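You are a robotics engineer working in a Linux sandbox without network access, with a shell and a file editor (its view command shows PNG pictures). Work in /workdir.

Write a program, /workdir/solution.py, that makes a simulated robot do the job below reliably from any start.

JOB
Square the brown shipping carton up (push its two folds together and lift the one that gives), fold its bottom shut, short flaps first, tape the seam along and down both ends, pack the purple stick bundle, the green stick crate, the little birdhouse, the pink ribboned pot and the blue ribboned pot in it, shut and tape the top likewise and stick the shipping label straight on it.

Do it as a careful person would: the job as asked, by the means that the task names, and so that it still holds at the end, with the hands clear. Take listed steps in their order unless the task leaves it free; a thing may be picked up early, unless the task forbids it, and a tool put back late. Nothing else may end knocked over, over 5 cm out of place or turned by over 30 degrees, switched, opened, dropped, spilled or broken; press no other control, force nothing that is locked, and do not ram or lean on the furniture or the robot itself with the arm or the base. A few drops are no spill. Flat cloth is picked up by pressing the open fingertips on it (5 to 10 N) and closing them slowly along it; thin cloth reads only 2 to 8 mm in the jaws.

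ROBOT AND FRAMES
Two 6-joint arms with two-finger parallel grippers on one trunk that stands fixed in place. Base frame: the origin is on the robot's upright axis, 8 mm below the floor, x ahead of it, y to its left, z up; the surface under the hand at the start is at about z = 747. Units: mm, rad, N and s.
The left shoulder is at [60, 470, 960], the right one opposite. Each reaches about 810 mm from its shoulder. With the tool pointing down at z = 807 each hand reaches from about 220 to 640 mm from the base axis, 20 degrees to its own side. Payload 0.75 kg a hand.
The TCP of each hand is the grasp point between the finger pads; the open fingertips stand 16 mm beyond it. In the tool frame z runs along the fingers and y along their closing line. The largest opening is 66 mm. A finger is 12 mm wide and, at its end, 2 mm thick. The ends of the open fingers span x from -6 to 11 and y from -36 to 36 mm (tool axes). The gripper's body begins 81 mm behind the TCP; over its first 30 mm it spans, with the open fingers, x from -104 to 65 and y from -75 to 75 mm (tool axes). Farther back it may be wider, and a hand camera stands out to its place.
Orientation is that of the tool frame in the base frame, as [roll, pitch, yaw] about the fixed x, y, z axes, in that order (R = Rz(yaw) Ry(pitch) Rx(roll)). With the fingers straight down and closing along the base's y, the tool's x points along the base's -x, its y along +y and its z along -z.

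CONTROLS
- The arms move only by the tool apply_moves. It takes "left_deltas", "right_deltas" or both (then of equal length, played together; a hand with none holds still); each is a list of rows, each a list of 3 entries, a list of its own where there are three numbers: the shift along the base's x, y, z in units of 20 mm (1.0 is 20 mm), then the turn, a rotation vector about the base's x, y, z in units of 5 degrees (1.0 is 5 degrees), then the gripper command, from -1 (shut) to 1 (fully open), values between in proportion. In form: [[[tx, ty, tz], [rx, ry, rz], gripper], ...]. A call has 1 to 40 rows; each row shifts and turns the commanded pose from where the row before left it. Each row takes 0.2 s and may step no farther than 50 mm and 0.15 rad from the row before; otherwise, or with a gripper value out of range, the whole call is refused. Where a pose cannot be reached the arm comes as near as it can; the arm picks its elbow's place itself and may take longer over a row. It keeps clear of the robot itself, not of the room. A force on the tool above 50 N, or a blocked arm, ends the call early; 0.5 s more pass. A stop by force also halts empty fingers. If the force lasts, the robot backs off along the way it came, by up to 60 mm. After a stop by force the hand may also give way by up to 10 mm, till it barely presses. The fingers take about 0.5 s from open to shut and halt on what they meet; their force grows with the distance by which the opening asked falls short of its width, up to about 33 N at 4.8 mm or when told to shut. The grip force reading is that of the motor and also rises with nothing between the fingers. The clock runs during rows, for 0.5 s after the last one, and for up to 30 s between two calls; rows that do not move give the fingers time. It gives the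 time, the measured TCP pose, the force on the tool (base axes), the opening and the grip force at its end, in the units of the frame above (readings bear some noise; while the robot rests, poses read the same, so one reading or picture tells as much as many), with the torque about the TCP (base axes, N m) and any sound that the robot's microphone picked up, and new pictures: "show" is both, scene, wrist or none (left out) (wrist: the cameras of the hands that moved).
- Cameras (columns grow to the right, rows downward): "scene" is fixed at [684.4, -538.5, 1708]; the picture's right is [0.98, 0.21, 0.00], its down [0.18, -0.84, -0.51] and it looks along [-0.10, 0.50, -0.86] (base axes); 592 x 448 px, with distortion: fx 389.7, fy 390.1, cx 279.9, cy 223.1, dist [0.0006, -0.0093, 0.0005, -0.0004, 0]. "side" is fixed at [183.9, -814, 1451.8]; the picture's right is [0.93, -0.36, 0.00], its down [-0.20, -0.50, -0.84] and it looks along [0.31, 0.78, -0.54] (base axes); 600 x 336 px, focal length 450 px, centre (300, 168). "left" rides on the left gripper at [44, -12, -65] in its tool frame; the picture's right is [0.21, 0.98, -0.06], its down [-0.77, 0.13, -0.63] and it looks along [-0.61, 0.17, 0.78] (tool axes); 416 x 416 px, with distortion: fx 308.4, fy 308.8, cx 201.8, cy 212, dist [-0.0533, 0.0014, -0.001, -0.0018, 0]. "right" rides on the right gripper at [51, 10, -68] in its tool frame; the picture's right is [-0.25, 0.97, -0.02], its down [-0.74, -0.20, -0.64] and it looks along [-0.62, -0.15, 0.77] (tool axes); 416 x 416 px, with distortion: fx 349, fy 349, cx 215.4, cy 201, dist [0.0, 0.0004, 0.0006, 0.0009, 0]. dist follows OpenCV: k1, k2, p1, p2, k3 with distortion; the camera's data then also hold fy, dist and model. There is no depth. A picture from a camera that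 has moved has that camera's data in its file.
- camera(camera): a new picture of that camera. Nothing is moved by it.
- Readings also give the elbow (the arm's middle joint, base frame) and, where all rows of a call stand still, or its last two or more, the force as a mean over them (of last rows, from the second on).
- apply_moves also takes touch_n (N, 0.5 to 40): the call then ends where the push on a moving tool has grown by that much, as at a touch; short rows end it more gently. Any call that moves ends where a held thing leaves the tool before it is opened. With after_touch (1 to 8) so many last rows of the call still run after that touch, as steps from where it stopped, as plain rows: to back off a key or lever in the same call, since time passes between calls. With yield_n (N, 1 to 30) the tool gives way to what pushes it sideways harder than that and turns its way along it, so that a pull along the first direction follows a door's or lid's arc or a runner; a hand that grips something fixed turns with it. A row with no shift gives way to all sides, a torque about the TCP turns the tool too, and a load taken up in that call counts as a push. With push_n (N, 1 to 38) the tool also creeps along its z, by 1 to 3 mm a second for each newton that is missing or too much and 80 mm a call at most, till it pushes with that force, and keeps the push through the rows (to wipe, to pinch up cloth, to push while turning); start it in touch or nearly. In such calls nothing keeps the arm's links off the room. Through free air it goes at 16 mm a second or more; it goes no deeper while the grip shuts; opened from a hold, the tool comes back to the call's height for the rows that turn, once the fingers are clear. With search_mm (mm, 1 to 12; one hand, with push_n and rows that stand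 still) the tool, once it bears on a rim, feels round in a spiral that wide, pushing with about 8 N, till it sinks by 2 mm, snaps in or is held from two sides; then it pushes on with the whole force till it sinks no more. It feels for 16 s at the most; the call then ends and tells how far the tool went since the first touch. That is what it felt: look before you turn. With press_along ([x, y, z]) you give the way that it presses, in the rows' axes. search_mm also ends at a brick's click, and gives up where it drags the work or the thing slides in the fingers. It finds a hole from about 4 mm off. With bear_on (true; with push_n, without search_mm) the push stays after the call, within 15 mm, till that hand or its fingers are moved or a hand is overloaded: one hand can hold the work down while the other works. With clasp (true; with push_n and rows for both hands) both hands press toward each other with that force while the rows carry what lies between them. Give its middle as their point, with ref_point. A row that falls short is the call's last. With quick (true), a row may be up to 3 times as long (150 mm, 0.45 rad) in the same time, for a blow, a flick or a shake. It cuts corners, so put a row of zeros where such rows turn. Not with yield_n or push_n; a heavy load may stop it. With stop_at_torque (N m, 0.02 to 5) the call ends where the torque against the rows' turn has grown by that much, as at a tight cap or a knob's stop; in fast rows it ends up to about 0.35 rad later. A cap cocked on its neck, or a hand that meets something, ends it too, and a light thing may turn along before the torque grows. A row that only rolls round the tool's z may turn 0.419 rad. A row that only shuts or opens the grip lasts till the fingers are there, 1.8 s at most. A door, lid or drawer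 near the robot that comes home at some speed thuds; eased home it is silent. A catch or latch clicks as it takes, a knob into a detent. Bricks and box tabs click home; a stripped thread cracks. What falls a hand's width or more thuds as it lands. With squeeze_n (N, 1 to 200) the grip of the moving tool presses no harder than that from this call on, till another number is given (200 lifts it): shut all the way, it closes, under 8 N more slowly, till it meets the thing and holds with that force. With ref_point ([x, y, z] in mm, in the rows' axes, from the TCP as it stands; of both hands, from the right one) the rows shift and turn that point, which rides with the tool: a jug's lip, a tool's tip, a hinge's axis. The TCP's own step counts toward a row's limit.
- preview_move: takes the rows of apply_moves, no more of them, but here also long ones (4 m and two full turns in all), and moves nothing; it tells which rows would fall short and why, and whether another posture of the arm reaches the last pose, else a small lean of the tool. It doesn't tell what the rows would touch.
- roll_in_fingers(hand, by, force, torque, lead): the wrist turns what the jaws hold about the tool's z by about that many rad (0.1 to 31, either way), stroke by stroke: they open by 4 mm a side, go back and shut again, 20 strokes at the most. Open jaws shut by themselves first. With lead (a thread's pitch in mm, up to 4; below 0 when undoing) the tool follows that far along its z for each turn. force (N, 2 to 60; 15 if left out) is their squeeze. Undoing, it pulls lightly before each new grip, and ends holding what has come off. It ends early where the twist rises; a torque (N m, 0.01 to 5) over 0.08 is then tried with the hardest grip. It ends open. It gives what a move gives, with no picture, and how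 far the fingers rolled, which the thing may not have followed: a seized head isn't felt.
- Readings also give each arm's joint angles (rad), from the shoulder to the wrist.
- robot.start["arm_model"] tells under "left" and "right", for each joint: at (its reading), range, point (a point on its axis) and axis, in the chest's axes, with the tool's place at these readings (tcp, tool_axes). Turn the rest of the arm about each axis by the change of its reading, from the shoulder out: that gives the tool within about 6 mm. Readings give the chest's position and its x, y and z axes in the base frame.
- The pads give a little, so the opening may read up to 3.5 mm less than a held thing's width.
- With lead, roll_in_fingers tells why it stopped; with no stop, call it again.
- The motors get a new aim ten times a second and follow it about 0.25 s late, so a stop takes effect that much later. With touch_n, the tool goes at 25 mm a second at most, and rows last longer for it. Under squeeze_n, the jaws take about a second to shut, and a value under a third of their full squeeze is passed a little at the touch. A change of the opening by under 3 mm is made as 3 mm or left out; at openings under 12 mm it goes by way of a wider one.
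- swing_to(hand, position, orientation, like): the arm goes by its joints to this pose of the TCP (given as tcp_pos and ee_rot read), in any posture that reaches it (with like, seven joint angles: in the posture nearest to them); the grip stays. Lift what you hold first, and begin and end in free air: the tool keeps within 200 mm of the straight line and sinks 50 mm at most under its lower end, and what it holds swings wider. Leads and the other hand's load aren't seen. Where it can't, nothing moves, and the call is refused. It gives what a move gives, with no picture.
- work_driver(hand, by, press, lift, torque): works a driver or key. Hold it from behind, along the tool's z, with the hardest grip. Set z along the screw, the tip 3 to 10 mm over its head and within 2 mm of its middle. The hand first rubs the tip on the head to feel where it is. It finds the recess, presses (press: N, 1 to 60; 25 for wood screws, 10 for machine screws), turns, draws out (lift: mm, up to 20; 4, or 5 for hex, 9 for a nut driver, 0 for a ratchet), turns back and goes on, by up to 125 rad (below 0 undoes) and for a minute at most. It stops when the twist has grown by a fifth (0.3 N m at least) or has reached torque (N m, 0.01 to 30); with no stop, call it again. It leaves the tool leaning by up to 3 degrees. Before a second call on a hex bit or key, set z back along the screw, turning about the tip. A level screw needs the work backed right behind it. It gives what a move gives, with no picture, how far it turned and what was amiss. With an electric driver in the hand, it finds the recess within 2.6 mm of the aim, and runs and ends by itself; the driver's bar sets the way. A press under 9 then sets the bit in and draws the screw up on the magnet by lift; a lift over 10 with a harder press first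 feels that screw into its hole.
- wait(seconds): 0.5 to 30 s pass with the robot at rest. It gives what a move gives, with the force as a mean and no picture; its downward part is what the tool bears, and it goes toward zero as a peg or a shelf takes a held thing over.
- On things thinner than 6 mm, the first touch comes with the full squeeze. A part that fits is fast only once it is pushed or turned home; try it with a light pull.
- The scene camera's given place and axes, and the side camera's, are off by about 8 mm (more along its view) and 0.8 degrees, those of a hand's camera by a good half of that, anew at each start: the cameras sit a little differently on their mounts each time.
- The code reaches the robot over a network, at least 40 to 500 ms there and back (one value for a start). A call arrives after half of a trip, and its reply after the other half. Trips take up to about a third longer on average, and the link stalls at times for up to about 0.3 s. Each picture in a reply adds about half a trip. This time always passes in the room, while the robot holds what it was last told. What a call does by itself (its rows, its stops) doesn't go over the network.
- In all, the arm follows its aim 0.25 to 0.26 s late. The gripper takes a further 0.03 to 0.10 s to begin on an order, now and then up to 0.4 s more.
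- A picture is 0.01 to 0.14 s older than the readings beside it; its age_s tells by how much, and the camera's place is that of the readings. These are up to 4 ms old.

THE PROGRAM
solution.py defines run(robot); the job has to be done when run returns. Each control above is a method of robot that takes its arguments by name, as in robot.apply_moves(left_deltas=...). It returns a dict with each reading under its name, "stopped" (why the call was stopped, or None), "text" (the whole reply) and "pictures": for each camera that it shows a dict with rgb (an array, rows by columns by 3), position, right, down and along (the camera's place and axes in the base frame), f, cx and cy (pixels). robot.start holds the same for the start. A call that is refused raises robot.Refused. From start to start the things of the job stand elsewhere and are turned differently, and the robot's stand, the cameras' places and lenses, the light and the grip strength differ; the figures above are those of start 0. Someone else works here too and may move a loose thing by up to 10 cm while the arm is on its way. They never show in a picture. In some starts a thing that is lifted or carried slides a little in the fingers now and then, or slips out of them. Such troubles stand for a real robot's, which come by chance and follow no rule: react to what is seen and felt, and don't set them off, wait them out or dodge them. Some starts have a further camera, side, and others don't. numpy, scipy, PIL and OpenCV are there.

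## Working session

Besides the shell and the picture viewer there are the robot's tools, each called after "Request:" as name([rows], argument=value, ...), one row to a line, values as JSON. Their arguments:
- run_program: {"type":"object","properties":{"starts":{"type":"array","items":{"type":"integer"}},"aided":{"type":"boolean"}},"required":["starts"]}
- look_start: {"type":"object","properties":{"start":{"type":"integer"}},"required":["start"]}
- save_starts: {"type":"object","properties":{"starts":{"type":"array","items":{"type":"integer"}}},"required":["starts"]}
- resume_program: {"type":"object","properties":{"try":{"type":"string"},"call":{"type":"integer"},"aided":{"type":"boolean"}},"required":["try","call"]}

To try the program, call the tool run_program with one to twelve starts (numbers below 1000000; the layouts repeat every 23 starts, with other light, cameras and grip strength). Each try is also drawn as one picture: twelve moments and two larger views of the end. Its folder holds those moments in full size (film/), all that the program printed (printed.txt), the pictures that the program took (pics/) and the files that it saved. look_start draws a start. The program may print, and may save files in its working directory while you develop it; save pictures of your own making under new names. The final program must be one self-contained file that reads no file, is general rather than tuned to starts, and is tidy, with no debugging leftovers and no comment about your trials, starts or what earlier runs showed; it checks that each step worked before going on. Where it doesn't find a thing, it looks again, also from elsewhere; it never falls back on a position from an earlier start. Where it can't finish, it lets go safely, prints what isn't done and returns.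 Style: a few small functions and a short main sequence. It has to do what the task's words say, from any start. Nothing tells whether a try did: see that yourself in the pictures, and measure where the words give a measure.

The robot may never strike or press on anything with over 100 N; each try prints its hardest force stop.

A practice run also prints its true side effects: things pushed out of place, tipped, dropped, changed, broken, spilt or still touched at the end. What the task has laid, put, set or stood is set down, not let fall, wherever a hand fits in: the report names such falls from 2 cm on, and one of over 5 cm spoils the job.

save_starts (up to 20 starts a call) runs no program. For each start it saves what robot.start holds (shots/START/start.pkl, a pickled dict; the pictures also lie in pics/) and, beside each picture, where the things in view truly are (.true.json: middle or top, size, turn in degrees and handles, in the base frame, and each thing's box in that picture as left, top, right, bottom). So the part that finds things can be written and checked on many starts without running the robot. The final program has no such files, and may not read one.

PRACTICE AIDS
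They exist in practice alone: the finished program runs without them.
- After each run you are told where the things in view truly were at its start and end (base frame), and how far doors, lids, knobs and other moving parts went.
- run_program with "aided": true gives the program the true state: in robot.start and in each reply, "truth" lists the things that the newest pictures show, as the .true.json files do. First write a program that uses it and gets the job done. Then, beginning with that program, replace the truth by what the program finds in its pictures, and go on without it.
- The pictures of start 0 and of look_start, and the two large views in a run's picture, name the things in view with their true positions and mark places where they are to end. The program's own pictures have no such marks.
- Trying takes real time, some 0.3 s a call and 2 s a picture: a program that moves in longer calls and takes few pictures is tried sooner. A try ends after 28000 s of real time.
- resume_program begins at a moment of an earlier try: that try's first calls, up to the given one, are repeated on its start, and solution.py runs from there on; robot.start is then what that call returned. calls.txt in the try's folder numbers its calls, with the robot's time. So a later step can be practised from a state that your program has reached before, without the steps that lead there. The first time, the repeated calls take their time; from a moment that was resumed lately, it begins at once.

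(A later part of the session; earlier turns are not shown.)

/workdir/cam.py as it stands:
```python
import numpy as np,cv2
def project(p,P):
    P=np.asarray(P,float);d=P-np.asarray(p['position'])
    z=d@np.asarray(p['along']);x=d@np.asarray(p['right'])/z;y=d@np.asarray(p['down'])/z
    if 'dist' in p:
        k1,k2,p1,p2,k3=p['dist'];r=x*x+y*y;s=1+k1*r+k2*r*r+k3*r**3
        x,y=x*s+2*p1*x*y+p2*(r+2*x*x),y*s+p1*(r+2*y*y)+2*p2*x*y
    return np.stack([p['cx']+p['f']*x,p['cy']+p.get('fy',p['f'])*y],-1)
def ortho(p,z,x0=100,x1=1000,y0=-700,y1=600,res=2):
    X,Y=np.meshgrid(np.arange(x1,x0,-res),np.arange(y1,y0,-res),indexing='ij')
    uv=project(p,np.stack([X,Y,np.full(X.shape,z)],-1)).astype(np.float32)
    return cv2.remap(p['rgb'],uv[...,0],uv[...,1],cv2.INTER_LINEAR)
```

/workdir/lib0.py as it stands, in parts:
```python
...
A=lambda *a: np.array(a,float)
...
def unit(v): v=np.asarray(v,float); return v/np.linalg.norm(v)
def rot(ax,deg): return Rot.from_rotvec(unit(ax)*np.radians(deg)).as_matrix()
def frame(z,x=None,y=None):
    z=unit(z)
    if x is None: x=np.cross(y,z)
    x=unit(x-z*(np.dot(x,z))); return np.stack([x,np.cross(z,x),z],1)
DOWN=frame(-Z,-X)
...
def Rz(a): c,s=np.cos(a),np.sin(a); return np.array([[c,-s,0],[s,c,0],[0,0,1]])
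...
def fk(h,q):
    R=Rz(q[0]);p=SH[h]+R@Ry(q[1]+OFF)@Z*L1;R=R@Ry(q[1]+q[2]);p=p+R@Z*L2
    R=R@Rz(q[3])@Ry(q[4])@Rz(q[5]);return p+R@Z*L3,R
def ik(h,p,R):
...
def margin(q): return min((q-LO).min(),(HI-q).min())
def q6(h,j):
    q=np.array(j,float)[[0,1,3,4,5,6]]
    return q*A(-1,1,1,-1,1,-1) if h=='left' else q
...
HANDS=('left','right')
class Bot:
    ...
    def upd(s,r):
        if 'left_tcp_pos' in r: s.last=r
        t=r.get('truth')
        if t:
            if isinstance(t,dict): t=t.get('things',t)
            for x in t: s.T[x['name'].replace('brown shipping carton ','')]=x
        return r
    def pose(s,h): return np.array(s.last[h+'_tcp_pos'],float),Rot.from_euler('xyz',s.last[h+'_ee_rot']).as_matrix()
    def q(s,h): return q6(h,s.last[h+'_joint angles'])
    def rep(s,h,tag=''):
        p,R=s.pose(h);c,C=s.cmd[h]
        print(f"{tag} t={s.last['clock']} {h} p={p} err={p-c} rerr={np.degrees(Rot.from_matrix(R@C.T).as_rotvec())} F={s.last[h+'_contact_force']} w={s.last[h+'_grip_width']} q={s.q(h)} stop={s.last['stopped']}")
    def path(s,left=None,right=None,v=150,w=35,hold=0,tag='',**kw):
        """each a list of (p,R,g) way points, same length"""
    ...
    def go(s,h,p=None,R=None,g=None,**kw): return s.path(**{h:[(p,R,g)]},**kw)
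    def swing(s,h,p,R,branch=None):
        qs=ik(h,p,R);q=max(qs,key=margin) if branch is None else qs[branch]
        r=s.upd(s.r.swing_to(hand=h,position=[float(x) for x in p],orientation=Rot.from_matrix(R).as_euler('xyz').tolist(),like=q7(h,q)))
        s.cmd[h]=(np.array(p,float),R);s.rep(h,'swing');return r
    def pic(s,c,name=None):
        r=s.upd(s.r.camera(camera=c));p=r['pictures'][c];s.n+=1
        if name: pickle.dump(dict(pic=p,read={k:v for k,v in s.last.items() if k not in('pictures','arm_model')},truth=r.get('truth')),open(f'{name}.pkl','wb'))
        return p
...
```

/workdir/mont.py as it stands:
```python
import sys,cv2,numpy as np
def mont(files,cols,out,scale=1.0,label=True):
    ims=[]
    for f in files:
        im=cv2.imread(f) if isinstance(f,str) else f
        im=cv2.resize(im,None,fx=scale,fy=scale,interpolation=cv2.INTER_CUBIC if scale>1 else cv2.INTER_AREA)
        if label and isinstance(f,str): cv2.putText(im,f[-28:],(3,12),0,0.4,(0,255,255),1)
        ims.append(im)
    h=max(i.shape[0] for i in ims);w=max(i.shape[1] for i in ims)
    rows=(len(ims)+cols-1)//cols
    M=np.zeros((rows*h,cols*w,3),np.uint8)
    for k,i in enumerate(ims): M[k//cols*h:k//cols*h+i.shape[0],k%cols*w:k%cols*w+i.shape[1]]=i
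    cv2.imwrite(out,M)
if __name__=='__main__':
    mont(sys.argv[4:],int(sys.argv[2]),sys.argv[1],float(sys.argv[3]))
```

View /workdir/tmp/a.png

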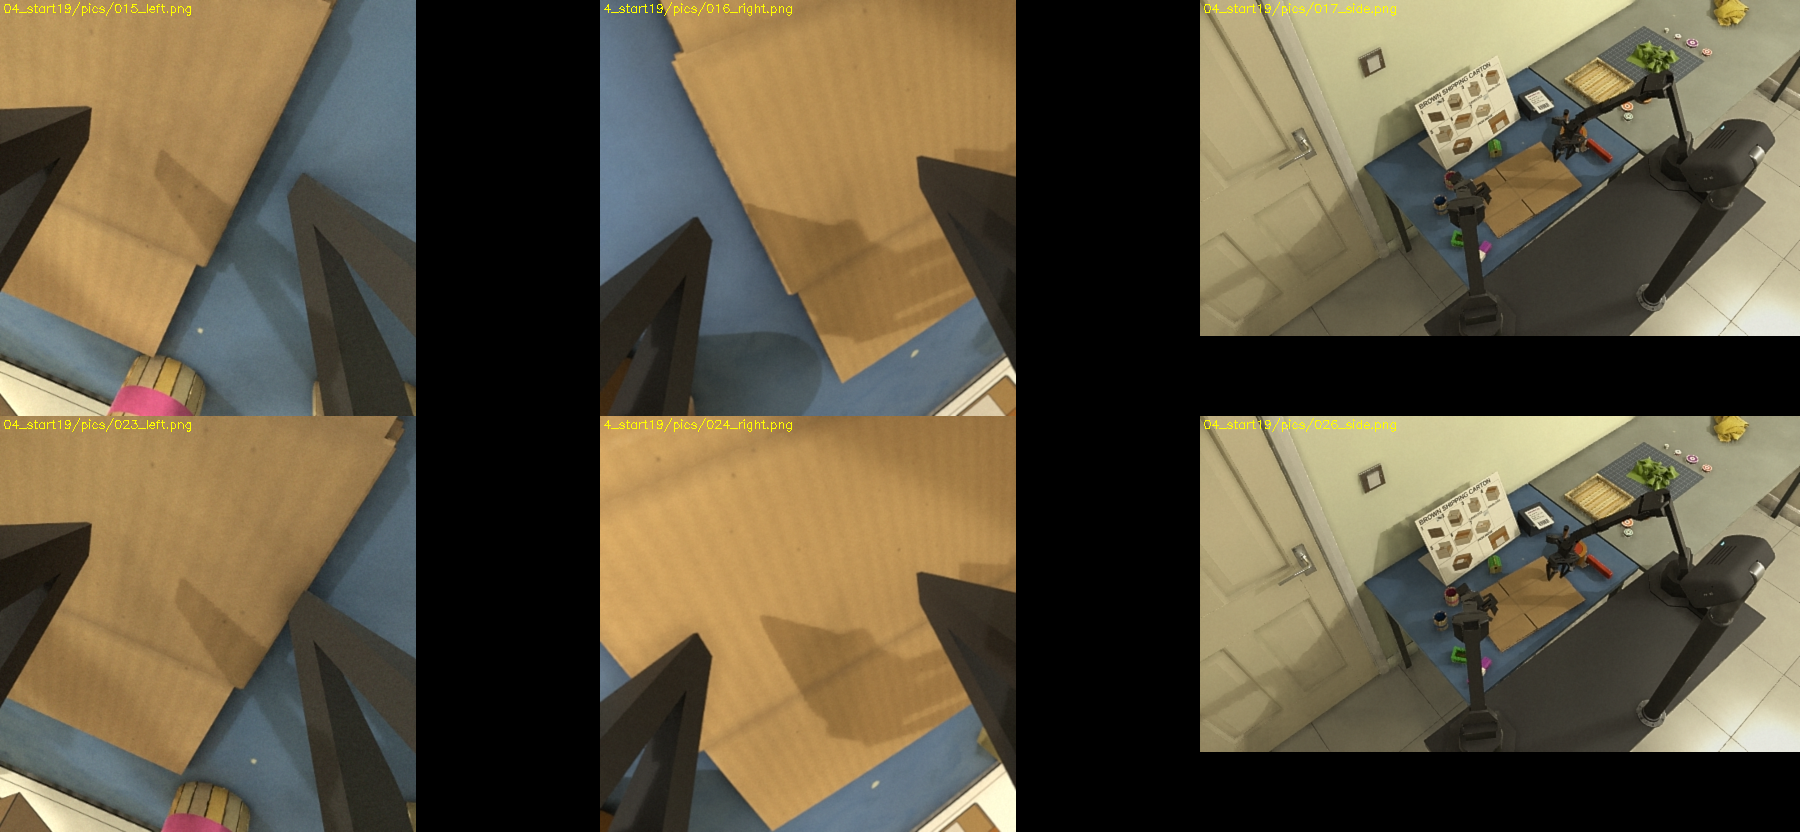

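```bash
cd /workdir; grep '^##' runs/004_start19/printed.txt | head -6 | cut -c1-60; cat >> lib0.py <<'E'
import builtins,sys
_log=open('log.txt','w') if 'solution' in sys.modules or True else None
def print(*a,**k): builtins.print(*a,file=_log,flush=True)
E
cat > solution.py <<'E'
import sys; sys.path.insert(0,'/workdir')
from lib0 import *
def run(robot):
    b=Bot(robot);rng=np.random.default_rng(1);pose0={h:b.pose(h) for h in HANDS};D=[];P=[]
    b.pic('scene');b.pic('side')
    lw=b.T.get('left wall') or b.T['brown shipping carton'];cen=A(*lw['centre'])+Rz(np.radians(b.T['inside']['yaw']))@X*110
    park={'left':A(300,560,1080),'right':A(300,-560,1080)}
    b.path(left=[(park['left'],DOWN)],right=[(park['right'],DOWN)])
    S={c:b.pic(c) for c in('scene','side')}
    def rec(h): D.append(dict(h=h,cmd=b.cmd[h],r={k:v for k,v in b.last.items() if k.startswith(h+'_')},stop=b.last['stopped']))
    for h in HANDS:
        s=1 if h=='left' else -1
        p0,R0=pose0[h];c=robot.start['pictures'][h]
        Rc=R0.T@np.stack([c['right'],c['down'],c['along']],1);tc=R0.T@(c['position']-p0)
        b.swing(h,A(350,s*300,1050),DOWN,0);n=0
        while n<24:
            d=unit(A(rng.uniform(-.3,1.2),-s*rng.uniform(-.3,1.4),-1));dist=rng.uniform(330,520)
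            C=frame(d,y=rot(Z,rng.uniform(-130,130)-s*45)@X);R=Rot.from_matrix(C@Rc.T).as_matrix()
            p=cen-d*dist-R@tc+C[:,1]*dist*.15;qs=ik(h,p,R)
            if not qs or margin(qs[0])<.2 or p[2]<930 or p[0]>480 or p[0]<270 or qs[0][4]<.35 or abs(qs[0][3])>1.6 or (p-R[:,2]*150)[0]<230 and (p-R[:,2]*150)[2]<1050: continue
            # check the straight path
            c0,C0=b.cmd[h];ok=True;ql=ik(h,c0,C0)[0]
            for t in np.linspace(0,1,30):
                q=ik(h,c0+(p-c0)*t,Rot.from_rotvec(Rot.from_matrix(R@C0.T).as_rotvec()*t).as_matrix()@C0)
                if not q or margin(q[0])<.1 or abs(q[0]-ql).max()>.25: ok=False;break
                ql=q[0]
            if not ok: continue
            n+=1;b.go(h,p,R,v=200,w=40);rec(h)
            for k in range(3):
                b.go(h,p+rng.normal(0,12,3),Rot.from_rotvec(rng.normal(0,.05,3)).as_matrix()@R,v=80);rec(h)
            b.go(h,hold=1);rec(h)
            P.append(dict(h=h,pic=b.pic(h),r=D[-1]['r'],cmd=b.cmd[h]))
        b.swing(h,A(350,s*300,1050),DOWN,0);b.go(h,park[h])
    pickle.dump(dict(D=D,P=P,S=S,T=b.T,model=robot.start['arm_model']),open('id.pkl','wb'))
E
```

```text
##  [426.0, 81.0, 737.0] -95.0 0 in [381.0, 85.0, 824.0] {'b
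##  [426.0, 81.0, 737.0] -95.0 0 in [381.0, 85.0, 824.0] {'b
##  [426.0, 81.0, 737.0] -95.0 0 in [381.0, 85.0, 824.0] {'b
##  [425.0, 76.0, 737.0] -95.0 0 in [381.0, 79.0, 824.0] {'b
##  [424.0, 67.0, 737.0] -95.0 0 in [380.0, 71.0, 824.0] {'b
##  [424.0, 67.0, 737.0] -95.0 0 in [380.0, 71.0, 824.0] {'b
```

Request:
run_program(starts=[19,5,3], aided=true)

```text
start 19: the program ran to its end; ended at 341 s after 299 calls; force stops 0; side effects: none; picture: runs/005_start19/film.png
truly, at the start (base frame, mm): brown shipping carton middle [426.0, 81.0, 737.0], turned -95.0 degrees; purple stick bundle middle [285.0, 307.0, 747.0], turned -72.0 degrees; brown shipping carton inside top [381.0, 85.0, 824.0], turned -95.0 degrees; green stick crate middle [371.0, 316.0, 751.0], turned -141.0 degrees; little birdhouse middle [620.0, -34.0, 766.0], turned -118.0 degrees; pink ribboned pot middle [599.0, 199.0, 766.0], turned 133.0 degrees; blue ribboned pot middle [535.0, 296.0, 766.0], turned -168.0 degrees; shipping label middle [673.0, -326.0, 811.0], turned -99.0 degrees; brown shipping carton back wall middle [411.0, -88.0, 747.0], turned to 178.0 degrees (shut 90.0, open 0.0); brown shipping carton back bottom flap middle [318.0, -80.0, 747.0], turned to 0.0 degrees (shut 90.0, open 0.0); brown shipping carton back top flap middle [505.0, -96.0, 747.0], turned to 0.0 degrees (shut 90.0, open 0.0); red tape gun middle [426.0, -342.0, 764.0], turned 0.0 degrees; brown shipping carton front bottom flap middle [332.0, 89.0, 737.0], turned to 0.0 degrees (shut 90.0, open 0.0); brown shipping carton front top flap middle [519.0, 74.0, 737.0], turned to 0.0 degrees (shut 90.0, open 0.0); brown shipping carton left wall middle [428.0, 116.0, 744.0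], turned to 2.0 degrees (shut 90.0, open 0.0); brown shipping carton left bottom flap middle [339.0, 124.0, 744.0], turned to 0.0 degrees (shut 90.0, open 0.0)
truly, at the end (base frame, mm): brown shipping carton middle [426.0, 81.0, 737.0], turned -95.0 degrees; purple stick bundle middle [285.0, 307.0, 747.0], turned -72.0 degrees; brown shipping carton inside top [381.0, 85.0, 824.0], turned -95.0 degrees; green stick crate middle [371.0, 316.0, 751.0], turned -141.0 degrees; little birdhouse middle [620.0, -34.0, 766.0], turned -118.0 degrees; pink ribboned pot middle [599.0, 199.0, 766.0], turned 133.0 degrees; blue ribboned pot middle [535.0, 296.0, 766.0], turned -168.0 degrees; shipping label middle [673.0, -326.0, 811.0], turned -99.0 degrees; teal satin reel middle [398.0, -612.0, 743.0], turned -121.0 degrees; orange satin reel middle [442.0, -655.0, 743.0], turned -88.0 degrees; ribbon post middle [440.0, -760.0, 789.0], turned -88.0 degrees; red tape gun middle [426.0, -342.0, 764.0], turned 0.0 degrees
truly, parts that move: brown shipping carton back wall turns from 90 (shut) to 0 (open) degrees: 178 at the start, 178 to 178 on the way, 178 at the end; brown shipping carton back bottom flap turns from 90 (shut) to 0 (open) degrees: 0 at the start, 0 to 0 on the way, 0 at the end; brown shipping carton back top flap turns from 90 (shut) to 0 (open) degrees: 0 at the start, 0 to 0 on the way, 0 at the end; brown shipping carton front bottom flap turns from 90 (shut) to 0 (open) degrees: 0 at the start, 0 to 0 on the way, 0 at the end; brown shipping carton front top flap turns from 90 (shut) to 0 (open) degrees: 0 at the start, 0 to 0 on the way, 0 at the end; brown shipping carton left wall turns from 90 (shut) to 0 (open) degrees: 2 at the start, 2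 to 2 on the way, 2 at the end; brown shipping carton left bottom flap turns from 90 (shut) to 0 (open) degrees: 0 at the start, 0 to 0 on the way, 0 at the end; brown shipping carton left top flap turns from 90 (shut) to 0 (open) degrees: 0 at the start, 0 to 0 on the way, 0 at the end

start 5: the program ran to its end; ended at 335 s after 299 calls; force stops 0; side effects: none; picture: runs/005_start5/film.png
truly, at the start (base frame, mm): brown shipping carton middle [429.0, 104.0, 733.0], turned -90.0 degrees; purple stick bundle middle [643.0, 146.0, 743.0], turned -100.0 degrees; brown shipping carton inside top [384.0, 105.0, 820.0], turned -90.0 degrees; green stick crate middle [353.0, 312.0, 747.0], turned 9.0 degrees; little birdhouse middle [646.0, 320.0, 762.0], turned -153.0 degrees; pink ribboned pot middle [451.0, 269.0, 762.0], turned 93.0 degrees; blue ribboned pot middle [412.0, 410.0, 762.0], turned -10.0 degrees; shipping label middle [690.0, -314.0, 806.0], turned -88.0 degrees; brown shipping carton back bottom flap middle [334.0, -65.0, 743.0], turned to 0.0 degrees (shut 90.0, open 0.0); brown shipping carton right bottom flap middle [338.0, -100.0, 736.0], turned to -0.0 degrees (shut 90.0, open 0.0); brown shipping carton back wall middle [428.0, -66.0, 743.0], turned to 178.0 degrees (shut 90.0, open 0.0); brown shipping carton right wall middle [428.0, -101.0, 736.0], turned to 2.0 degrees (shut 90.0, open 0.0); brown shipping carton left bottom flap middle [339.0, 140.0, 740.0], turned to 0.0 degrees (shut 90.0, open 0.0); brown shipping carton front bottom flap middle [335.0, 105.0, 733.0], turned to 0.0 degrees (shut 90.0, open 0.0); brown shipping carton left wall middle [429.0, 139.0, 740.0], turned to 2.0 degrees (shut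 90.0, open 0.0); brown shipping carton back top flap middle [522.0, -66.0, 743.0], turned to 0.0 degrees (shut 90.0, open 0.0)
truly, at the end (base frame, mm): brown shipping carton middle [429.0, 104.0, 733.0], turned -90.0 degrees; purple stick bundle middle [643.0, 146.0, 743.0], turned -100.0 degrees; brown shipping carton inside top [384.0, 105.0, 820.0], turned -90.0 degrees; green stick crate middle [353.0, 312.0, 747.0], turned 9.0 degrees; little birdhouse middle [646.0, 320.0, 762.0], turned -153.0 degrees; pink ribboned pot middle [451.0, 269.0, 762.0], turned 93.0 degrees; blue ribboned pot middle [412.0, 410.0, 762.0], turned -10.0 degrees; shipping label middle [690.0, -314.0, 806.0], turned -88.0 degrees; teal satin reel middle [485.0, -523.0, 739.0], turned -88.0 degrees; orange satin reel middle [493.0, -600.0, 739.0], turned -88.0 degrees; ribbon post middle [491.0, -705.0, 785.0], turned -88.0 degrees; red tape gun middle [450.0, -311.0, 760.0], turned -30.0 degrees
truly, parts that move: brown shipping carton back bottom flap turns from 90 (shut) to 0 (open) degrees: 0 at the start, 0 to 0 on the way, 0 at the end; brown shipping carton right bottom flap turns from 90 (shut) to 0 (open) degrees: -0 at the start, -0 to -0 on the way, -0 at the end; brown shipping carton back wall turns from 90 (shut) to 0 (open) degrees: 178 at the start, 178 to 178 on the way, 178 at the end; brown shipping carton right wall turns from 90 (shut) to 0 (open) degrees: 2 at the start, 2 to 2 on the way, 2 at the end; brown shipping carton left bottom flap turns from 90 (shut) to 0 (open) degrees: 0 at the start, 0 to 0 on the way, 0 at the end; brown shipping carton front bottom flap turns from 90 (shut) to 0 (open) degrees: 0 at the start, 0 to 0 on the way, 0 at the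 end; brown shipping carton left wall turns from 90 (shut) to 0 (open) degrees: 2 at the start, 2 to 2 on the way, 2 at the end; brown shipping carton back top flap turns from 90 (shut) to 0 (open) degrees: 0 at the start, 0 to 0 on the way, 0 at the end

start 3: the program ran to its end; ended at 385 s after 299 calls; force stops 0; side effects: none; picture: runs/005_start3/film.png
truly, at the start (base frame, mm): brown shipping carton middle [426.0, 45.0, 751.0], turned -79.0 degrees; purple stick bundle middle [480.0, 260.0, 762.0], turned 16.0 degrees; brown shipping carton inside top [382.0, 36.0, 838.0], turned -79.0 degrees; green stick crate middle [330.0, 310.0, 766.0], turned 40.0 degrees; little birdhouse middle [627.0, 61.0, 781.0], turned -77.0 degrees; pink ribboned pot middle [587.0, 408.0, 780.0], turned 41.0 degrees; blue ribboned pot middle [626.0, 169.0, 780.0], turned 161.0 degrees; shipping label middle [665.0, -301.0, 825.0], turned -83.0 degrees; brown shipping carton back bottom flap middle [368.0, -140.0, 761.0], turned to 0.0 degrees (shut 90.0, open 0.0); brown shipping carton front bottom flap middle [334.0, 26.0, 751.0], turned to 0.0 degrees (shut 90.0, open 0.0); brown shipping carton back wall middle [460.0, -122.0, 761.0], turned to 178.0 degrees (shut 90.0, open 0.0); brown shipping carton left bottom flap middle [331.0, 61.0, 758.0], turned to 0.0 degrees (shut 90.0, open 0.0); brown shipping carton right bottom flap middle [378.0, -174.0, 754.0], turned to -0.0 degrees (shut 90.0, open 0.0); brown shipping carton left wall middle [419.0, 79.0, 758.0], turned to 2.0 degrees (shut 90.0, open 0.0); brown shipping carton back top flap middle [552.0, -103.0, 761.0], turned to 0.0 degrees (shut 90.0, open 0.0); brown shipping carton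 front top flap middle [518.0, 63.0, 751.0], turned to 0.0 degrees (shut 90.0, open 0.0)
truly, at the end (base frame, mm): brown shipping carton middle [426.0, 45.0, 751.0], turned -79.0 degrees; purple stick bundle middle [480.0, 260.0, 762.0], turned 16.0 degrees; brown shipping carton inside top [382.0, 36.0, 838.0], turned -79.0 degrees; green stick crate middle [330.0, 310.0, 766.0], turned 40.0 degrees; little birdhouse middle [627.0, 61.0, 781.0], turned -77.0 degrees; pink ribboned pot middle [587.0, 408.0, 780.0], turned 41.0 degrees; blue ribboned pot middle [626.0, 169.0, 780.0], turned 161.0 degrees; shipping label middle [665.0, -301.0, 825.0], turned -83.0 degrees; teal satin reel middle [423.0, -540.0, 758.0], turned -39.0 degrees; orange satin reel middle [439.0, -660.0, 758.0], turned -119.0 degrees; ribbon post middle [474.0, -715.0, 804.0], turned -85.0 degrees; red tape gun middle [444.0, -306.0, 779.0], turned -13.0 degrees
truly, parts that move: brown shipping carton back bottom flap turns from 90 (shut) to 0 (open) degrees: 0 at the start, 0 to 0 on the way, 0 at the end; brown shipping carton front bottom flap turns from 90 (shut) to 0 (open) degrees: 0 at the start, 0 to 0 on the way, 0 at the end; brown shipping carton back wall turns from 90 (shut) to 0 (open) degrees: 178 at the start, 178 to 178 on the way, 178 at the end; brown shipping carton left bottom flap turns from 90 (shut) to 0 (open) degrees: 0 at the start, 0 to 0 on the way, 0 at the end; brown shipping carton right bottom flap turns from 90 (shut) to 0 (open) degrees: -0 at the start, -0 to -0 on the way, -0 at the end; brown shipping carton left wall turns from 90 (shut) to 0 (open) degrees: 2 at the start, 2 to 2 on the way, 2 at the end; brown shipping carton back top flap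 turns from 90 (shut) to 0 (open) degrees: 0 at the start, 0 to 0 on the way, 0 at the end; brown shipping carton front top flap turns from 90 (shut) to 0 (open) degrees: 0 at the start, 0 to 0 on the way, 0 at the end
```

```bash
cd /workdir; cat > an1.py <<'E'
from lib0 import *
from builtins import print
def jac(h,q):
    p,R=fk(h,q);J=np.zeros((6,6))
    for i in range(6):
        d=np.zeros(6);d[i]=1e-5;p2,R2=fk(h,q+d);J[:3,i]=(p2-p)/1e-2;J[3:,i]=Rot.from_matrix(R2@R.T).as_rotvec()/1e-5
    return J
def scat(x,y,title,w=300,hh=220,col=None):
    im=np.full((hh,w,3),255,np.uint8);x=np.array(x);y=np.array(y)
    x0,x1,y0,y1=x.min(),x.max(),y.min(),y.max()
    f=lambda a,b:(int(10+(a-x0)/(x1-x0+1e-9)*(w-20)),int(hh-10-(b-y0)/(y1-y0+1e-9)*(hh-35)))
    cv2.line(im,f(x0,0),f(x1,0),(200,200,200));cv2.line(im,f(0,y0),f(0,y1),(200,200,200))
    for k,(a,b) in enumerate(zip(x,y)): cv2.circle(im,f(a,b),2,(200,0,0) if col is None else col[k],-1)
    cv2.putText(im,f'{title} x[{x0:.2f},{x1:.2f}] y[{y0:.2f},{y1:.2f}]',(2,12),0,.38,(0,0,0));return im
if __name__=='__main__':
  from mont import mont
  ims=[]
  for s in (19,5,3):
    d=pickle.load(open(f'runs/005_start{s}/id.pkl','rb'))
    for h in HANDS:
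        E=[];T=[];DQ=[];Q=[];ql=None;fe=[]
        for x in d['D']:
            if x['h']!=h: continue
            r=x['r'];q=q6(h,r[h+'_joint angles']);qc=ik(h,*x['cmd'])[0]
            p,R=fk(h,q);fe.append(p-r[h+'_tcp_pos'])
            E.append(qc-q);T.append(jac(h,q).T@np.r_[r[h+'_contact_force'],r[h+'_wrist_torque']]);DQ.append(qc-(qc if ql is None else ql));ql=qc;Q.append(q)
        E,T,DQ,Q=map(np.array,(E,T,DQ,Q))
        print(s,h,'fk err',np.mean(fe,0),np.std(fe,0),'stops',sum(x['stop'] is not None for x in d['D']))
        print('  slope',[np.polyfit(E[:,j],T[:,j],1).round(2) for j in range(6)])
        if s!=3 and h=='right':
            ims+=[scat(np.degrees(E[:,j]),T[:,j],f'tau/e {j}') for j in range(6)]
            ims+=[scat(np.degrees(DQ[:,j]).clip(-10,10),np.degrees(E[:,j]),f'e/dq {j}') for j in range(6)]
  mont(ims,6,'tmp/a.png')
E
python3 an1.py
```

```text
19 left fk err [ 0.33 -0.17 -0.07] [0.27 0.26 0.31] stops 0
  slope [array([-61.11,   0.1 ]), array([-11.77,   0.05]), array([-293.49,   -0.04]), array([22.39,  0.04]), array([162.23,   0.16]), array([-0.13,  0.  ])]
19 right fk err [ 0.26  0.19 -0.05] [0.25 0.27 0.38] stops 0
  slope [array([-13.74,   0.13]), array([-3.51,  0.42]), array([-199.81,   -2.78]), array([ 1.03, -0.05]), array([122.27,  -0.28]), array([-0.28,  0.  ])]Traceback (most recent call last):
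  File "/workdir/an1.py", line 24, in <module>
    r=x['r'];q=q6(h,r[h+'_joint angles']);qc=ik(h,*x['cmd'])[0]
                                             ~~~~~~~~~~~~~~~^^^
IndexError: list index out of range
```

View /workdir/tmp/a.png

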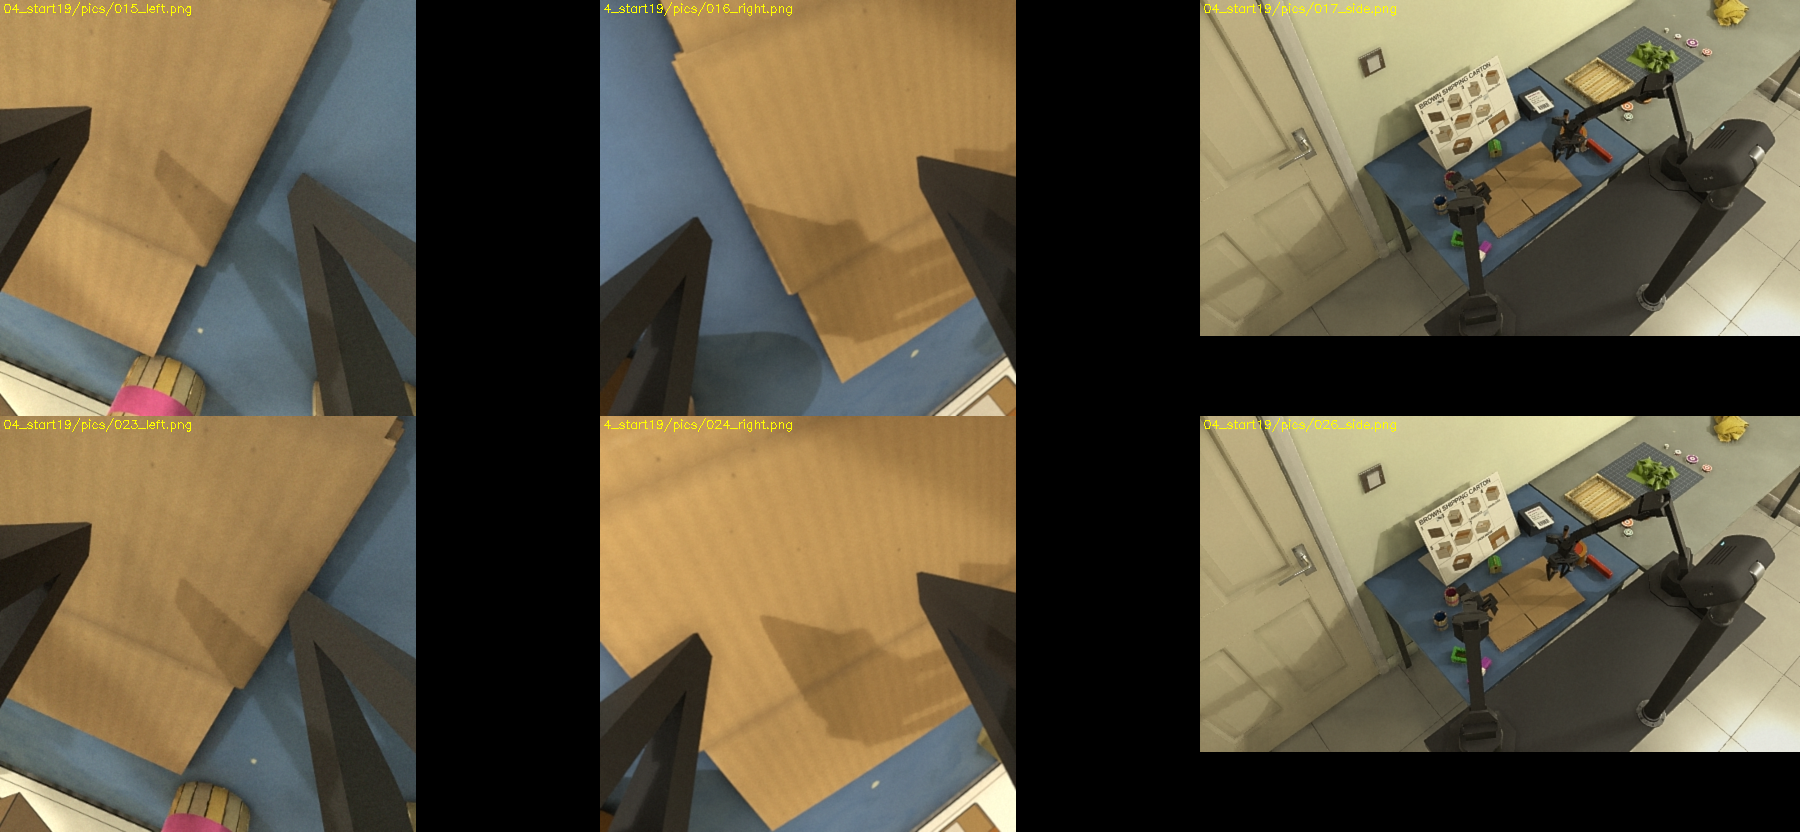

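```bash
cd /workdir; sed -i "s/if x\['h'\]!=h: continue/if x['h']!=h or not ik(h,*x['cmd']): continue/" an1.py; rm tmp/a.png; python3 an1.py
```

```text
19 left fk err [ 0.33 -0.17 -0.07] [0.27 0.26 0.31] stops 0
  slope [array([-61.11,   0.1 ]), array([-11.77,   0.05]), array([-293.49,   -0.04]), array([22.39,  0.04]), array([162.23,   0.16]), array([-0.13,  0.  ])]
19 right fk err [ 0.26  0.19 -0.05] [0.25 0.27 0.38] stops 0
  slope [array([-13.74,   0.13]), array([-3.51,  0.42]), array([-199.81,   -2.78]), array([ 1.03, -0.05]), array([122.27,  -0.28]), array([-0.28,  0.  ])]
5 left fk err [ 0.25 -0.17 -0.09] [0.25 0.3  0.33] stops 0
  slope [array([37.21, -0.03]), array([-6.97,  0.37]), array([-14.47,   0.05]), array([5.96, 0.18]), array([-6.92,  0.17]), array([-0.06, -0.01])]
5 right fk err [ 0.21  0.22 -0.09] [0.26 0.29 0.38] stops 0
  slope [array([-9.63,  0.01]), array([5.09, 0.48]), array([-217.11,   -1.19]), array([ 5.93, -0.03]), array([110.93,   0.01]), array([-1.09,  0.  ])]
3 left fk err [ 0.25 -0.19 -0.04] [0.26 0.27 0.35] stops 0
  slope [array([-47.6 ,   0.07]), array([0.26, 0.44]), array([-180.2 ,    0.71]), array([8.5, 0. ]), array([91.27, -0.14]), array([-0.06,  0.  ])]
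3 right fk err [ 0.31  0.11 -0.01] [0.24 0.28 0.34] stops 0
  slope [array([-37.77,  -0.01]), array([-0.66,  0.58]), array([-276.42,   -2.35]), array([14.41, -0.09]), array([117.95,  -0.76]), array([-2.46,  0.01])]
```

View /workdir/tmp/a.png

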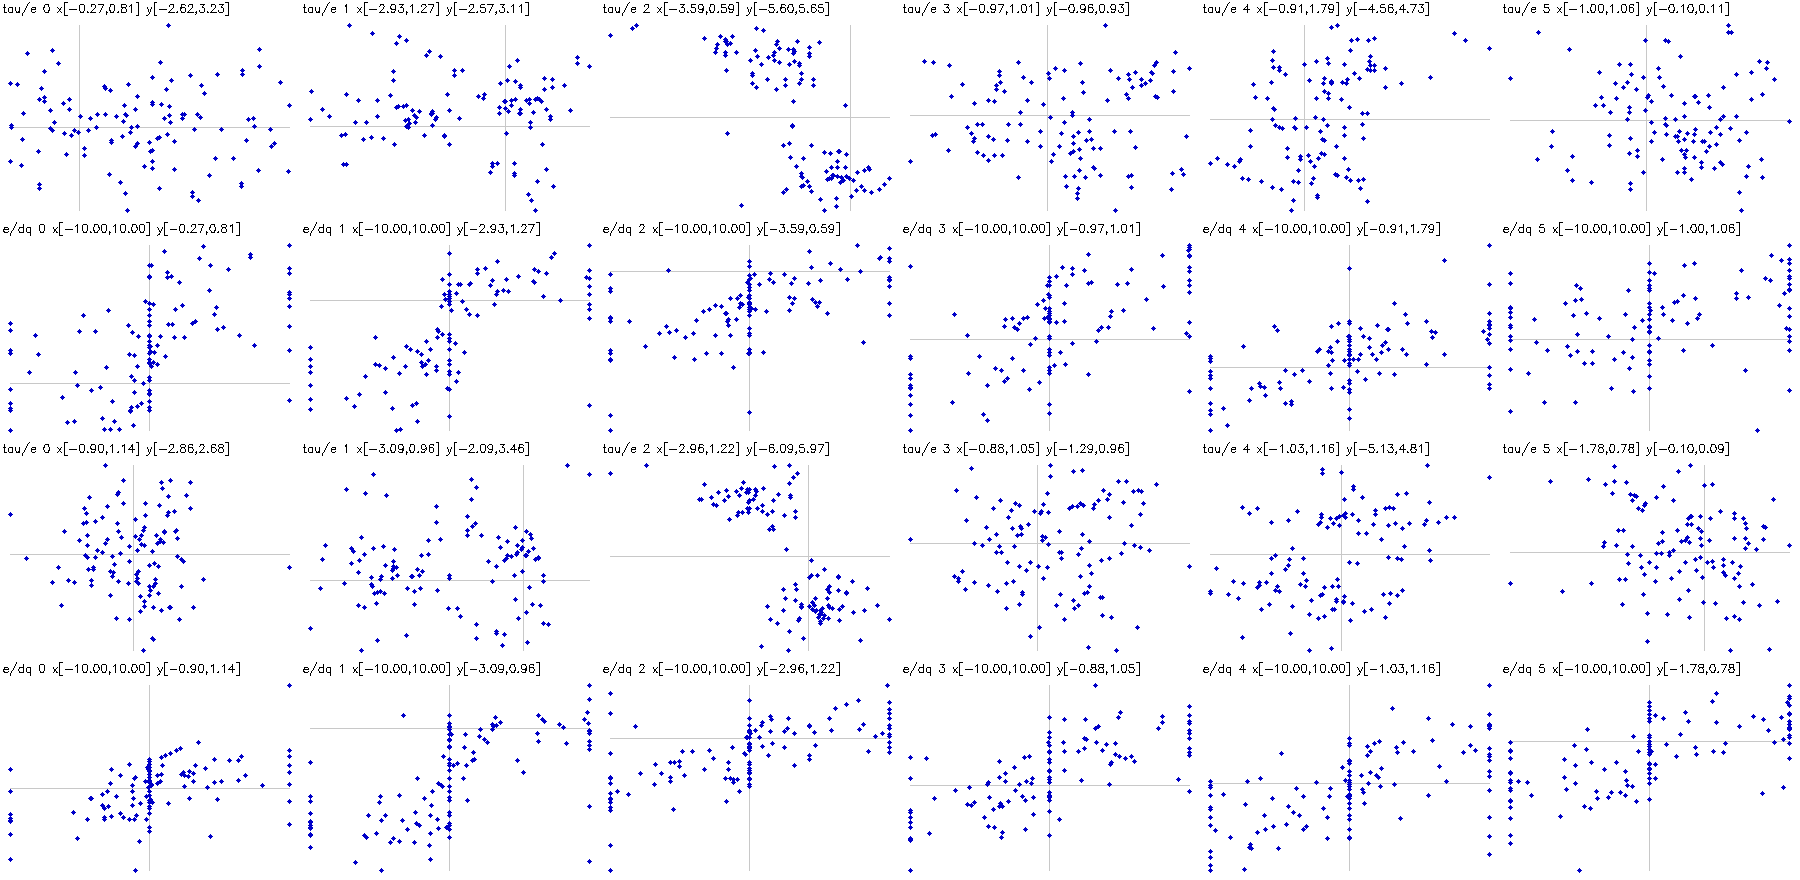

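```bash
cd /workdir; cat > an2.py <<'E'
from an1 import *
d=pickle.load(open(f'runs/005_start19/id.pkl','rb'))
h='right';ql=None
for k,x in enumerate([x for x in d['D'] if x['h']==h][:45]):
    r=x['r'];q=q6(h,r[h+'_joint angles']);qc=ik(h,*x['cmd'])[0]
    J=jac(h,q)
    print(k,np.degrees(qc-(qc if ql is None else ql)).round(0),'e',np.degrees(qc-q).round(1),(r[h+'_tcp_pos']-x['cmd'][0]).round(0),(J[:3].T@r[h+'_contact_force'])[:3].round(1),(J[3:].T@r[h+'_wrist_torque'])[3:]);ql=qc
E
python3 an2.py
```

```text
0 [0. 0. 0. 0. 0. 0.] e [ 0.1 -1.4 -0.1  0.3  0.1 -0.3] [ 2.  1. -8.] [ 1.3 -0.2 -4.1] [-0.05  0.33 -0.03]
1 [-3. -2.  0.  1.  1. -5.] e [ 0.1 -1.4 -0.1 -0.3  0.4  0.3] [ 1.  2. -8.] [ 1.2  0.5 -3.4] [-0.07 -0.18 -0.06]
2 [ 5.  1.  0.  3. -3.  2.] e [ 0.4 -0.2 -0.2  0.1 -0.2  0.5] [ 2. -3. -2.] [ 0.  -1.5 -2.4] [-0.07  0.33 -0.05]
3 [-5.  1. -1. -4.  4. -5.] e [ 0.3 -0.  -0.6 -0.9  0.3  0.6] [-2. -2. -5.] [-0.4  1.   4.1] [ 0.12 -0.27  0.11]
4 [0. 0. 0. 0. 0. 0.] e [ 0.4 -0.  -0.6 -0.7  0.3  0.6] [-1. -2. -5.] [-0.6  0.7  3.9] [ 0.19 -0.21  0.1 ]
5 [-15.  36. -44.  37.  42.  52.] e [-0.2 -0.4 -0.5  0.6 -0.   0.5] [-1. -1. -6.] [0.9 1.2 4.9] [-0.13 -0.29 -0.05]
6 [ 2.  3. -2. -0. -1.  2.] e [ 0.3  0.2 -1.1  0.2  0.2  0.4] [-1. -5. -5.] [0.3 1.1 4.4] [-0.01  0.29 -0.02]
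7 [ 1. -2. -2.  1.  2. -6.] e [ 0.2 -2.3 -0.8  0.4  0.2 -0.1] [  3.  -1. -21.] [-0.4  3.4  2.4] [-0.04 -0.31  0.04]
8 [-4.  3. -1.  1.  6.  3.] e [-0.  -0.1 -0.8  0.2  0.5  0.5] [-1. -1. -4.] [1.  0.7 3.5] [-0.13 -0.29  0.01]
9 [0. 0. 0. 0. 0. 0.] e [-0.  -0.1 -0.8  0.2  0.4  0.2] [-1. -1. -5.] [0.6 0.9 3.7] [-0.09 -0.32 -0.06]
10 [-6. 17. -2. 18. -7. 11.] e [-0.1 -0.1 -0.8  0.9 -0.3  0.3] [-4. -4. -5.] [1.8 1.1 4.4] [-0.09  0.3  -0.03]
11 [-3.  2. -1.  3.  2. -9.] e [-0.2 -0.3 -0.6  0.6  0.1 -0.4] [-2. -2. -6.] [2.5 1.1 4.5] [-0.14 -0.3   0.02]
12 [ 2. -4.  4. -3. -5.  8.] e [ 0.5 -2.9  0.1 -0.2 -0.2  0.7] [  0.  -3. -22.] [-2.4  0.  -4.6] [ 0.11  0.23 -0.02]
13 [-1. -2.  4.  2.  0.  1.] e [-0.2 -2.8  0.4  0.7  0.1  0.3] [ -0.  -0. -21.] [-1.8  0.7 -4.2] [-0.14 -0.23 -0.06]
14 [0. 0. 0. 0. 0. 0.] e [-0.2 -2.6  0.2  0.6  0.1  0.3] [ -1.  -1. -21.] [-1.9  0.5 -4.3] [-0.15 -0.2  -0.02]
15 [ 32. -29.  28. -57. -36. -31.] e [ 0.5 -2.2  0.5 -0.5 -0.7  0.3] [  2.  -1. -15.] [ 0.5 -0.1 -4.3] [0.1  0.28 0.07]
16 [-3.  1. -3.  6.  1. -5.] e [-0.2 -1.2 -0.9  0.7  0.1 -0.3] [ -2.  -2. -14.] [0.4 2.4 3.5] [-0.05 -0.26 -0.02]
17 [ 4. -5.  6. -4.  2.  2.] e [ 0.5 -2.1  0.2 -0.3  0.3  0.8] [  3.   1. -13.] [-0.1  0.4 -3.9] [ 0.11 -0.29  0.07]
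18 [ 1.  7. -3. -6. -6. 11.] e [ 0.3  0.1 -0.9 -0.4 -0.2  0.8] [-2. -6. -6.] [-1.   0.4  3.6] [0.1  0.27 0.05]
19 [0. 0. 0. 0. 0. 0.] e [ 0.3 -0.  -0.9 -0.4 -0.2  0.7] [-2. -5. -6.] [-1.2  0.5  3.9] [0.1  0.31 0.05]
20 [-43.  31. -25.  73.  45.  29.] e [-0.1 -0.2 -0.1  1.   0.4  0.3] [-1. -2. -4.] [ 0.7 -0.9  1. ] [-0.09 -0.31 -0.02]
21 [ 0. -4.  8.  1. -6. -1.] e [ 0.2 -2.9  0.6  0.8 -0.4 -0.3] [ -0.  -3. -19.] [-2.8  0.9 -3.8] [-0.15  0.23  0.02]
22 [ -3.   8. -11.  -0.  10.  -1.] e [-0.1  0.  -1.1  0.6  0.6  0. ] [-4. -1. -5.] [ 2.7 -0.1  3.5] [ 0.14 -0.28  0.03]
23 [ 6. -2. -1. -3. -7.  4.] e [ 0.3 -1.7 -0.5  0.2 -0.5  0.3] [ -4.  -4. -15.] [0.6 1.6 2.2] [ 0.11  0.25 -0.04]
24 [0. 0. 0. 0. 0. 0.] e [ 0.3 -1.7 -0.5  0.3 -0.4  0.3] [ -4.  -4. -15.] [0.6 1.2 1.8] [0.12 0.3  0.  ]
25 [ 23. -19.  -6. -45.  -5. -40.] e [ 0.2 -2.5  0.  -0.2 -0.3 -0. ] [  2.   0. -20.] [-0.2 -0.6 -5.1] [0.04 0.31 0.01]
26 [ 0.  0. -0. -2. -0.  7.] e [ 0.2 -1.8 -0.3  0.1  0.1  0.5] [  2.  -1. -17.] [-0.6 -0.7 -3.8] [ 0.12  0.31 -0.01]
27 [-1. -0. -1.  4.  3. -8.] e [ 0.  -2.  -1.1  0.3  0.6 -0. ] [  1.  -1. -22.] [0.3 3.1 2. ] [-0.11 -0.29  0.05]
28 [ -4.  -6.  13.   0. -14.  -4.] e [-0.  -2.1 -0.2  0.2 -0.1  0.2] [  1.  -0. -18.] [-0.1 -0.7 -5.2] [-0.08  0.32 -0.01]
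29 [0. 0. 0. 0. 0. 0.] e [ 0.  -2.  -0.4  0.2  0.1  0.4] [  1.  -0. -18.] [-0.1 -0.7 -5.3] [-0.1   0.33 -0.02]
30 [ 23. -38.  63. -79. -48.  35.] e [-0.1 -1.3  0.2 -0.4 -0.5 -0.6] [ 1. -1. -7.] [ 0.4  0.2 -3.2] [0.07 0.27 0.08]
31 [ 2. -2. -2. 11.  3. -7.] e [ 0.3 -1.1 -1.   0.8  0.6 -0.1] [ -1.  -3. -12.] [-1.   2.4  2.5] [-0.08 -0.31 -0.07]
32 [ -0.   5.   0. -11.  -6.   8.] e [-0.1  0.6 -0.8  0.8 -0.3 -1. ] [-2. -4. -3.] [ 0.  -0.6  0.9] [0.05 0.26 0.05]
33 [  7.  -3.   7. -17.  14.  17.] e [ 0.2 -1.  -0.2 -0.2  0.6 -0.1] [-1. -0. -7.] [ 0.8  0.3 -3. ] [ 0.09 -0.23  0.06]
34 [0. 0. 0. 0. 0. 0.] e [-0.1 -0.9 -0.3  0.2  0.2 -0.4] [-1. -1. -6.] [ 0.4  1.  -2.1] [-0.11 -0.29 -0.07]
35 [-27.  44. -68. 118.  37.  38.] e [-0.1  0.1 -1.1  0.9 -0.3  0.1] [-4. -5. -6.] [1.  0.5 3.9] [-0.13  0.31 -0.05]
36 [ 1. -7.  9. -1. -9. -1.] e [ 0.2 -2.4  0.3  0.  -0.6 -0.2] [  1.  -1. -17.] [-1.8 -0.4 -4.7] [0.09 0.16 0.06]
37 [ -1.  10. -16.  -2.  14.  10.] e [-0.1  0.5 -1.8  0.2  0.6  0.5] [-5. -3. -6.] [1.8 1.1 4.7] [ 0.1  -0.25 -0.01]
38 [ 0. -1.  0.  5. -1. -4.] e [ 0.1 -1.1 -0.9  0.6 -0.1 -0.1] [ -0.  -4. -14.] [-0.6  0.2 -0.8] [-0.11  0.25  0.01]
39 [0. 0. 0. 0. 0. 0.] e [ 0.1 -1.1 -0.9  0.5  0.  -0.1] [ -0.  -3. -14.] [-0.5  0.2 -0.8] [-0.14  0.3   0.01]
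40 [ -6. -28.  30.  12. -14.  21.] e [-0.2 -1.9  0.3  0.7 -0.6 -0.1] [  1.   1. -12.] [-1.4  0.6 -3.3] [-0.15  0.3  -0.08]
41 [ 2. -1. -2. -3.  3.  1.] e [ 0.3 -1.5 -1.   0.1 -0.1  0. ] [  1.  -2. -16.] [-0.3  2.8  2.2] [ 0.07 -0.28  0.03]
42 [-3.  3.  1.  3. -1. -5.] e [-0.3  0.3 -0.1  0.9 -0.3 -0.7] [-3. -2. -0.] [-0.1 -2.3 -2.5] [-0.09  0.31 -0.01]
43 [ 5.  1. -1. -0. -4.  9.] e [ 0.3  0.4 -0.7  0.2 -0.5  0.4] [-2. -5. -3.] [ 0.5 -0.2  2.1] [0.1  0.32 0.02]
44 [0. 0. 0. 0. 0. 0.] e [ 0.1  0.4 -0.7  0.2 -0.3  0.1] [-3. -4. -3.] [ 0.1 -0.1  2.5] [0.12 0.33 0.05]
```

```bash
cd /workdir; cat > an3.py <<'E'
from an1 import *
from cam import *
from mont import mont
def carton_frame(T):
    # least squares over parts: local (a along top flaps, b to the left), origin front wall middle on table
    loc={'brown shipping carton':(0,0),'back wall':(0,-170),'back bottom flap':(-93.7,-170),'back top flap':(93.7,-170),'front bottom flap':(-93.7,0),'front top flap':(93.7,0),'left wall':(0,35),'left bottom flap':(-90,35),'left top flap':(90,35),'right wall':(0,-205),'right bottom flap':(-90,-205),'right top flap':(90,-205)}
    a=np.array([complex(*loc[k]) for k in loc if k in T]);w=np.array([complex(*T[k]['centre'][:2]) for k in loc if k in T])
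    r=np.sum((w-w.mean())*np.conj(a-a.mean()));r/=abs(r);o=w.mean()-r*a.mean()
    return A(o.real,o.imag,T['brown shipping carton']['foot_top_z'][0]),Rz(np.angle(r)),abs(w-o-r*a).max()
if __name__=='__main__':
  ims=[]
  for s in(19,5,3):
    d=pickle.load(open(f'runs/005_start{s}/id.pkl','rb'));O,R,e=carton_frame(d['T']);print(O,e)
    out=np.array([(-136,120,8),(136,120,8),(136,-50,14),(136,-290,14),(-136,-290,14),(-136,-50,14)])@R.T+O
    for x in d['P'][2::12]:
        im=x['pic']['rgb'][...,::-1].copy();cv2.polylines(im,[project(x['pic'],out).astype(np.int32)],True,(0,255,0));ims.append(im)
  mont(ims,4,'tmp/a.png')
E
python3 an3.py
```

```text
[425.51  81.45 735.  ] 0.6657871963332455
[428.92 104.33 731.  ] 0.42739721017472765
[426.   44.8 750. ] 0.595999520200787
```

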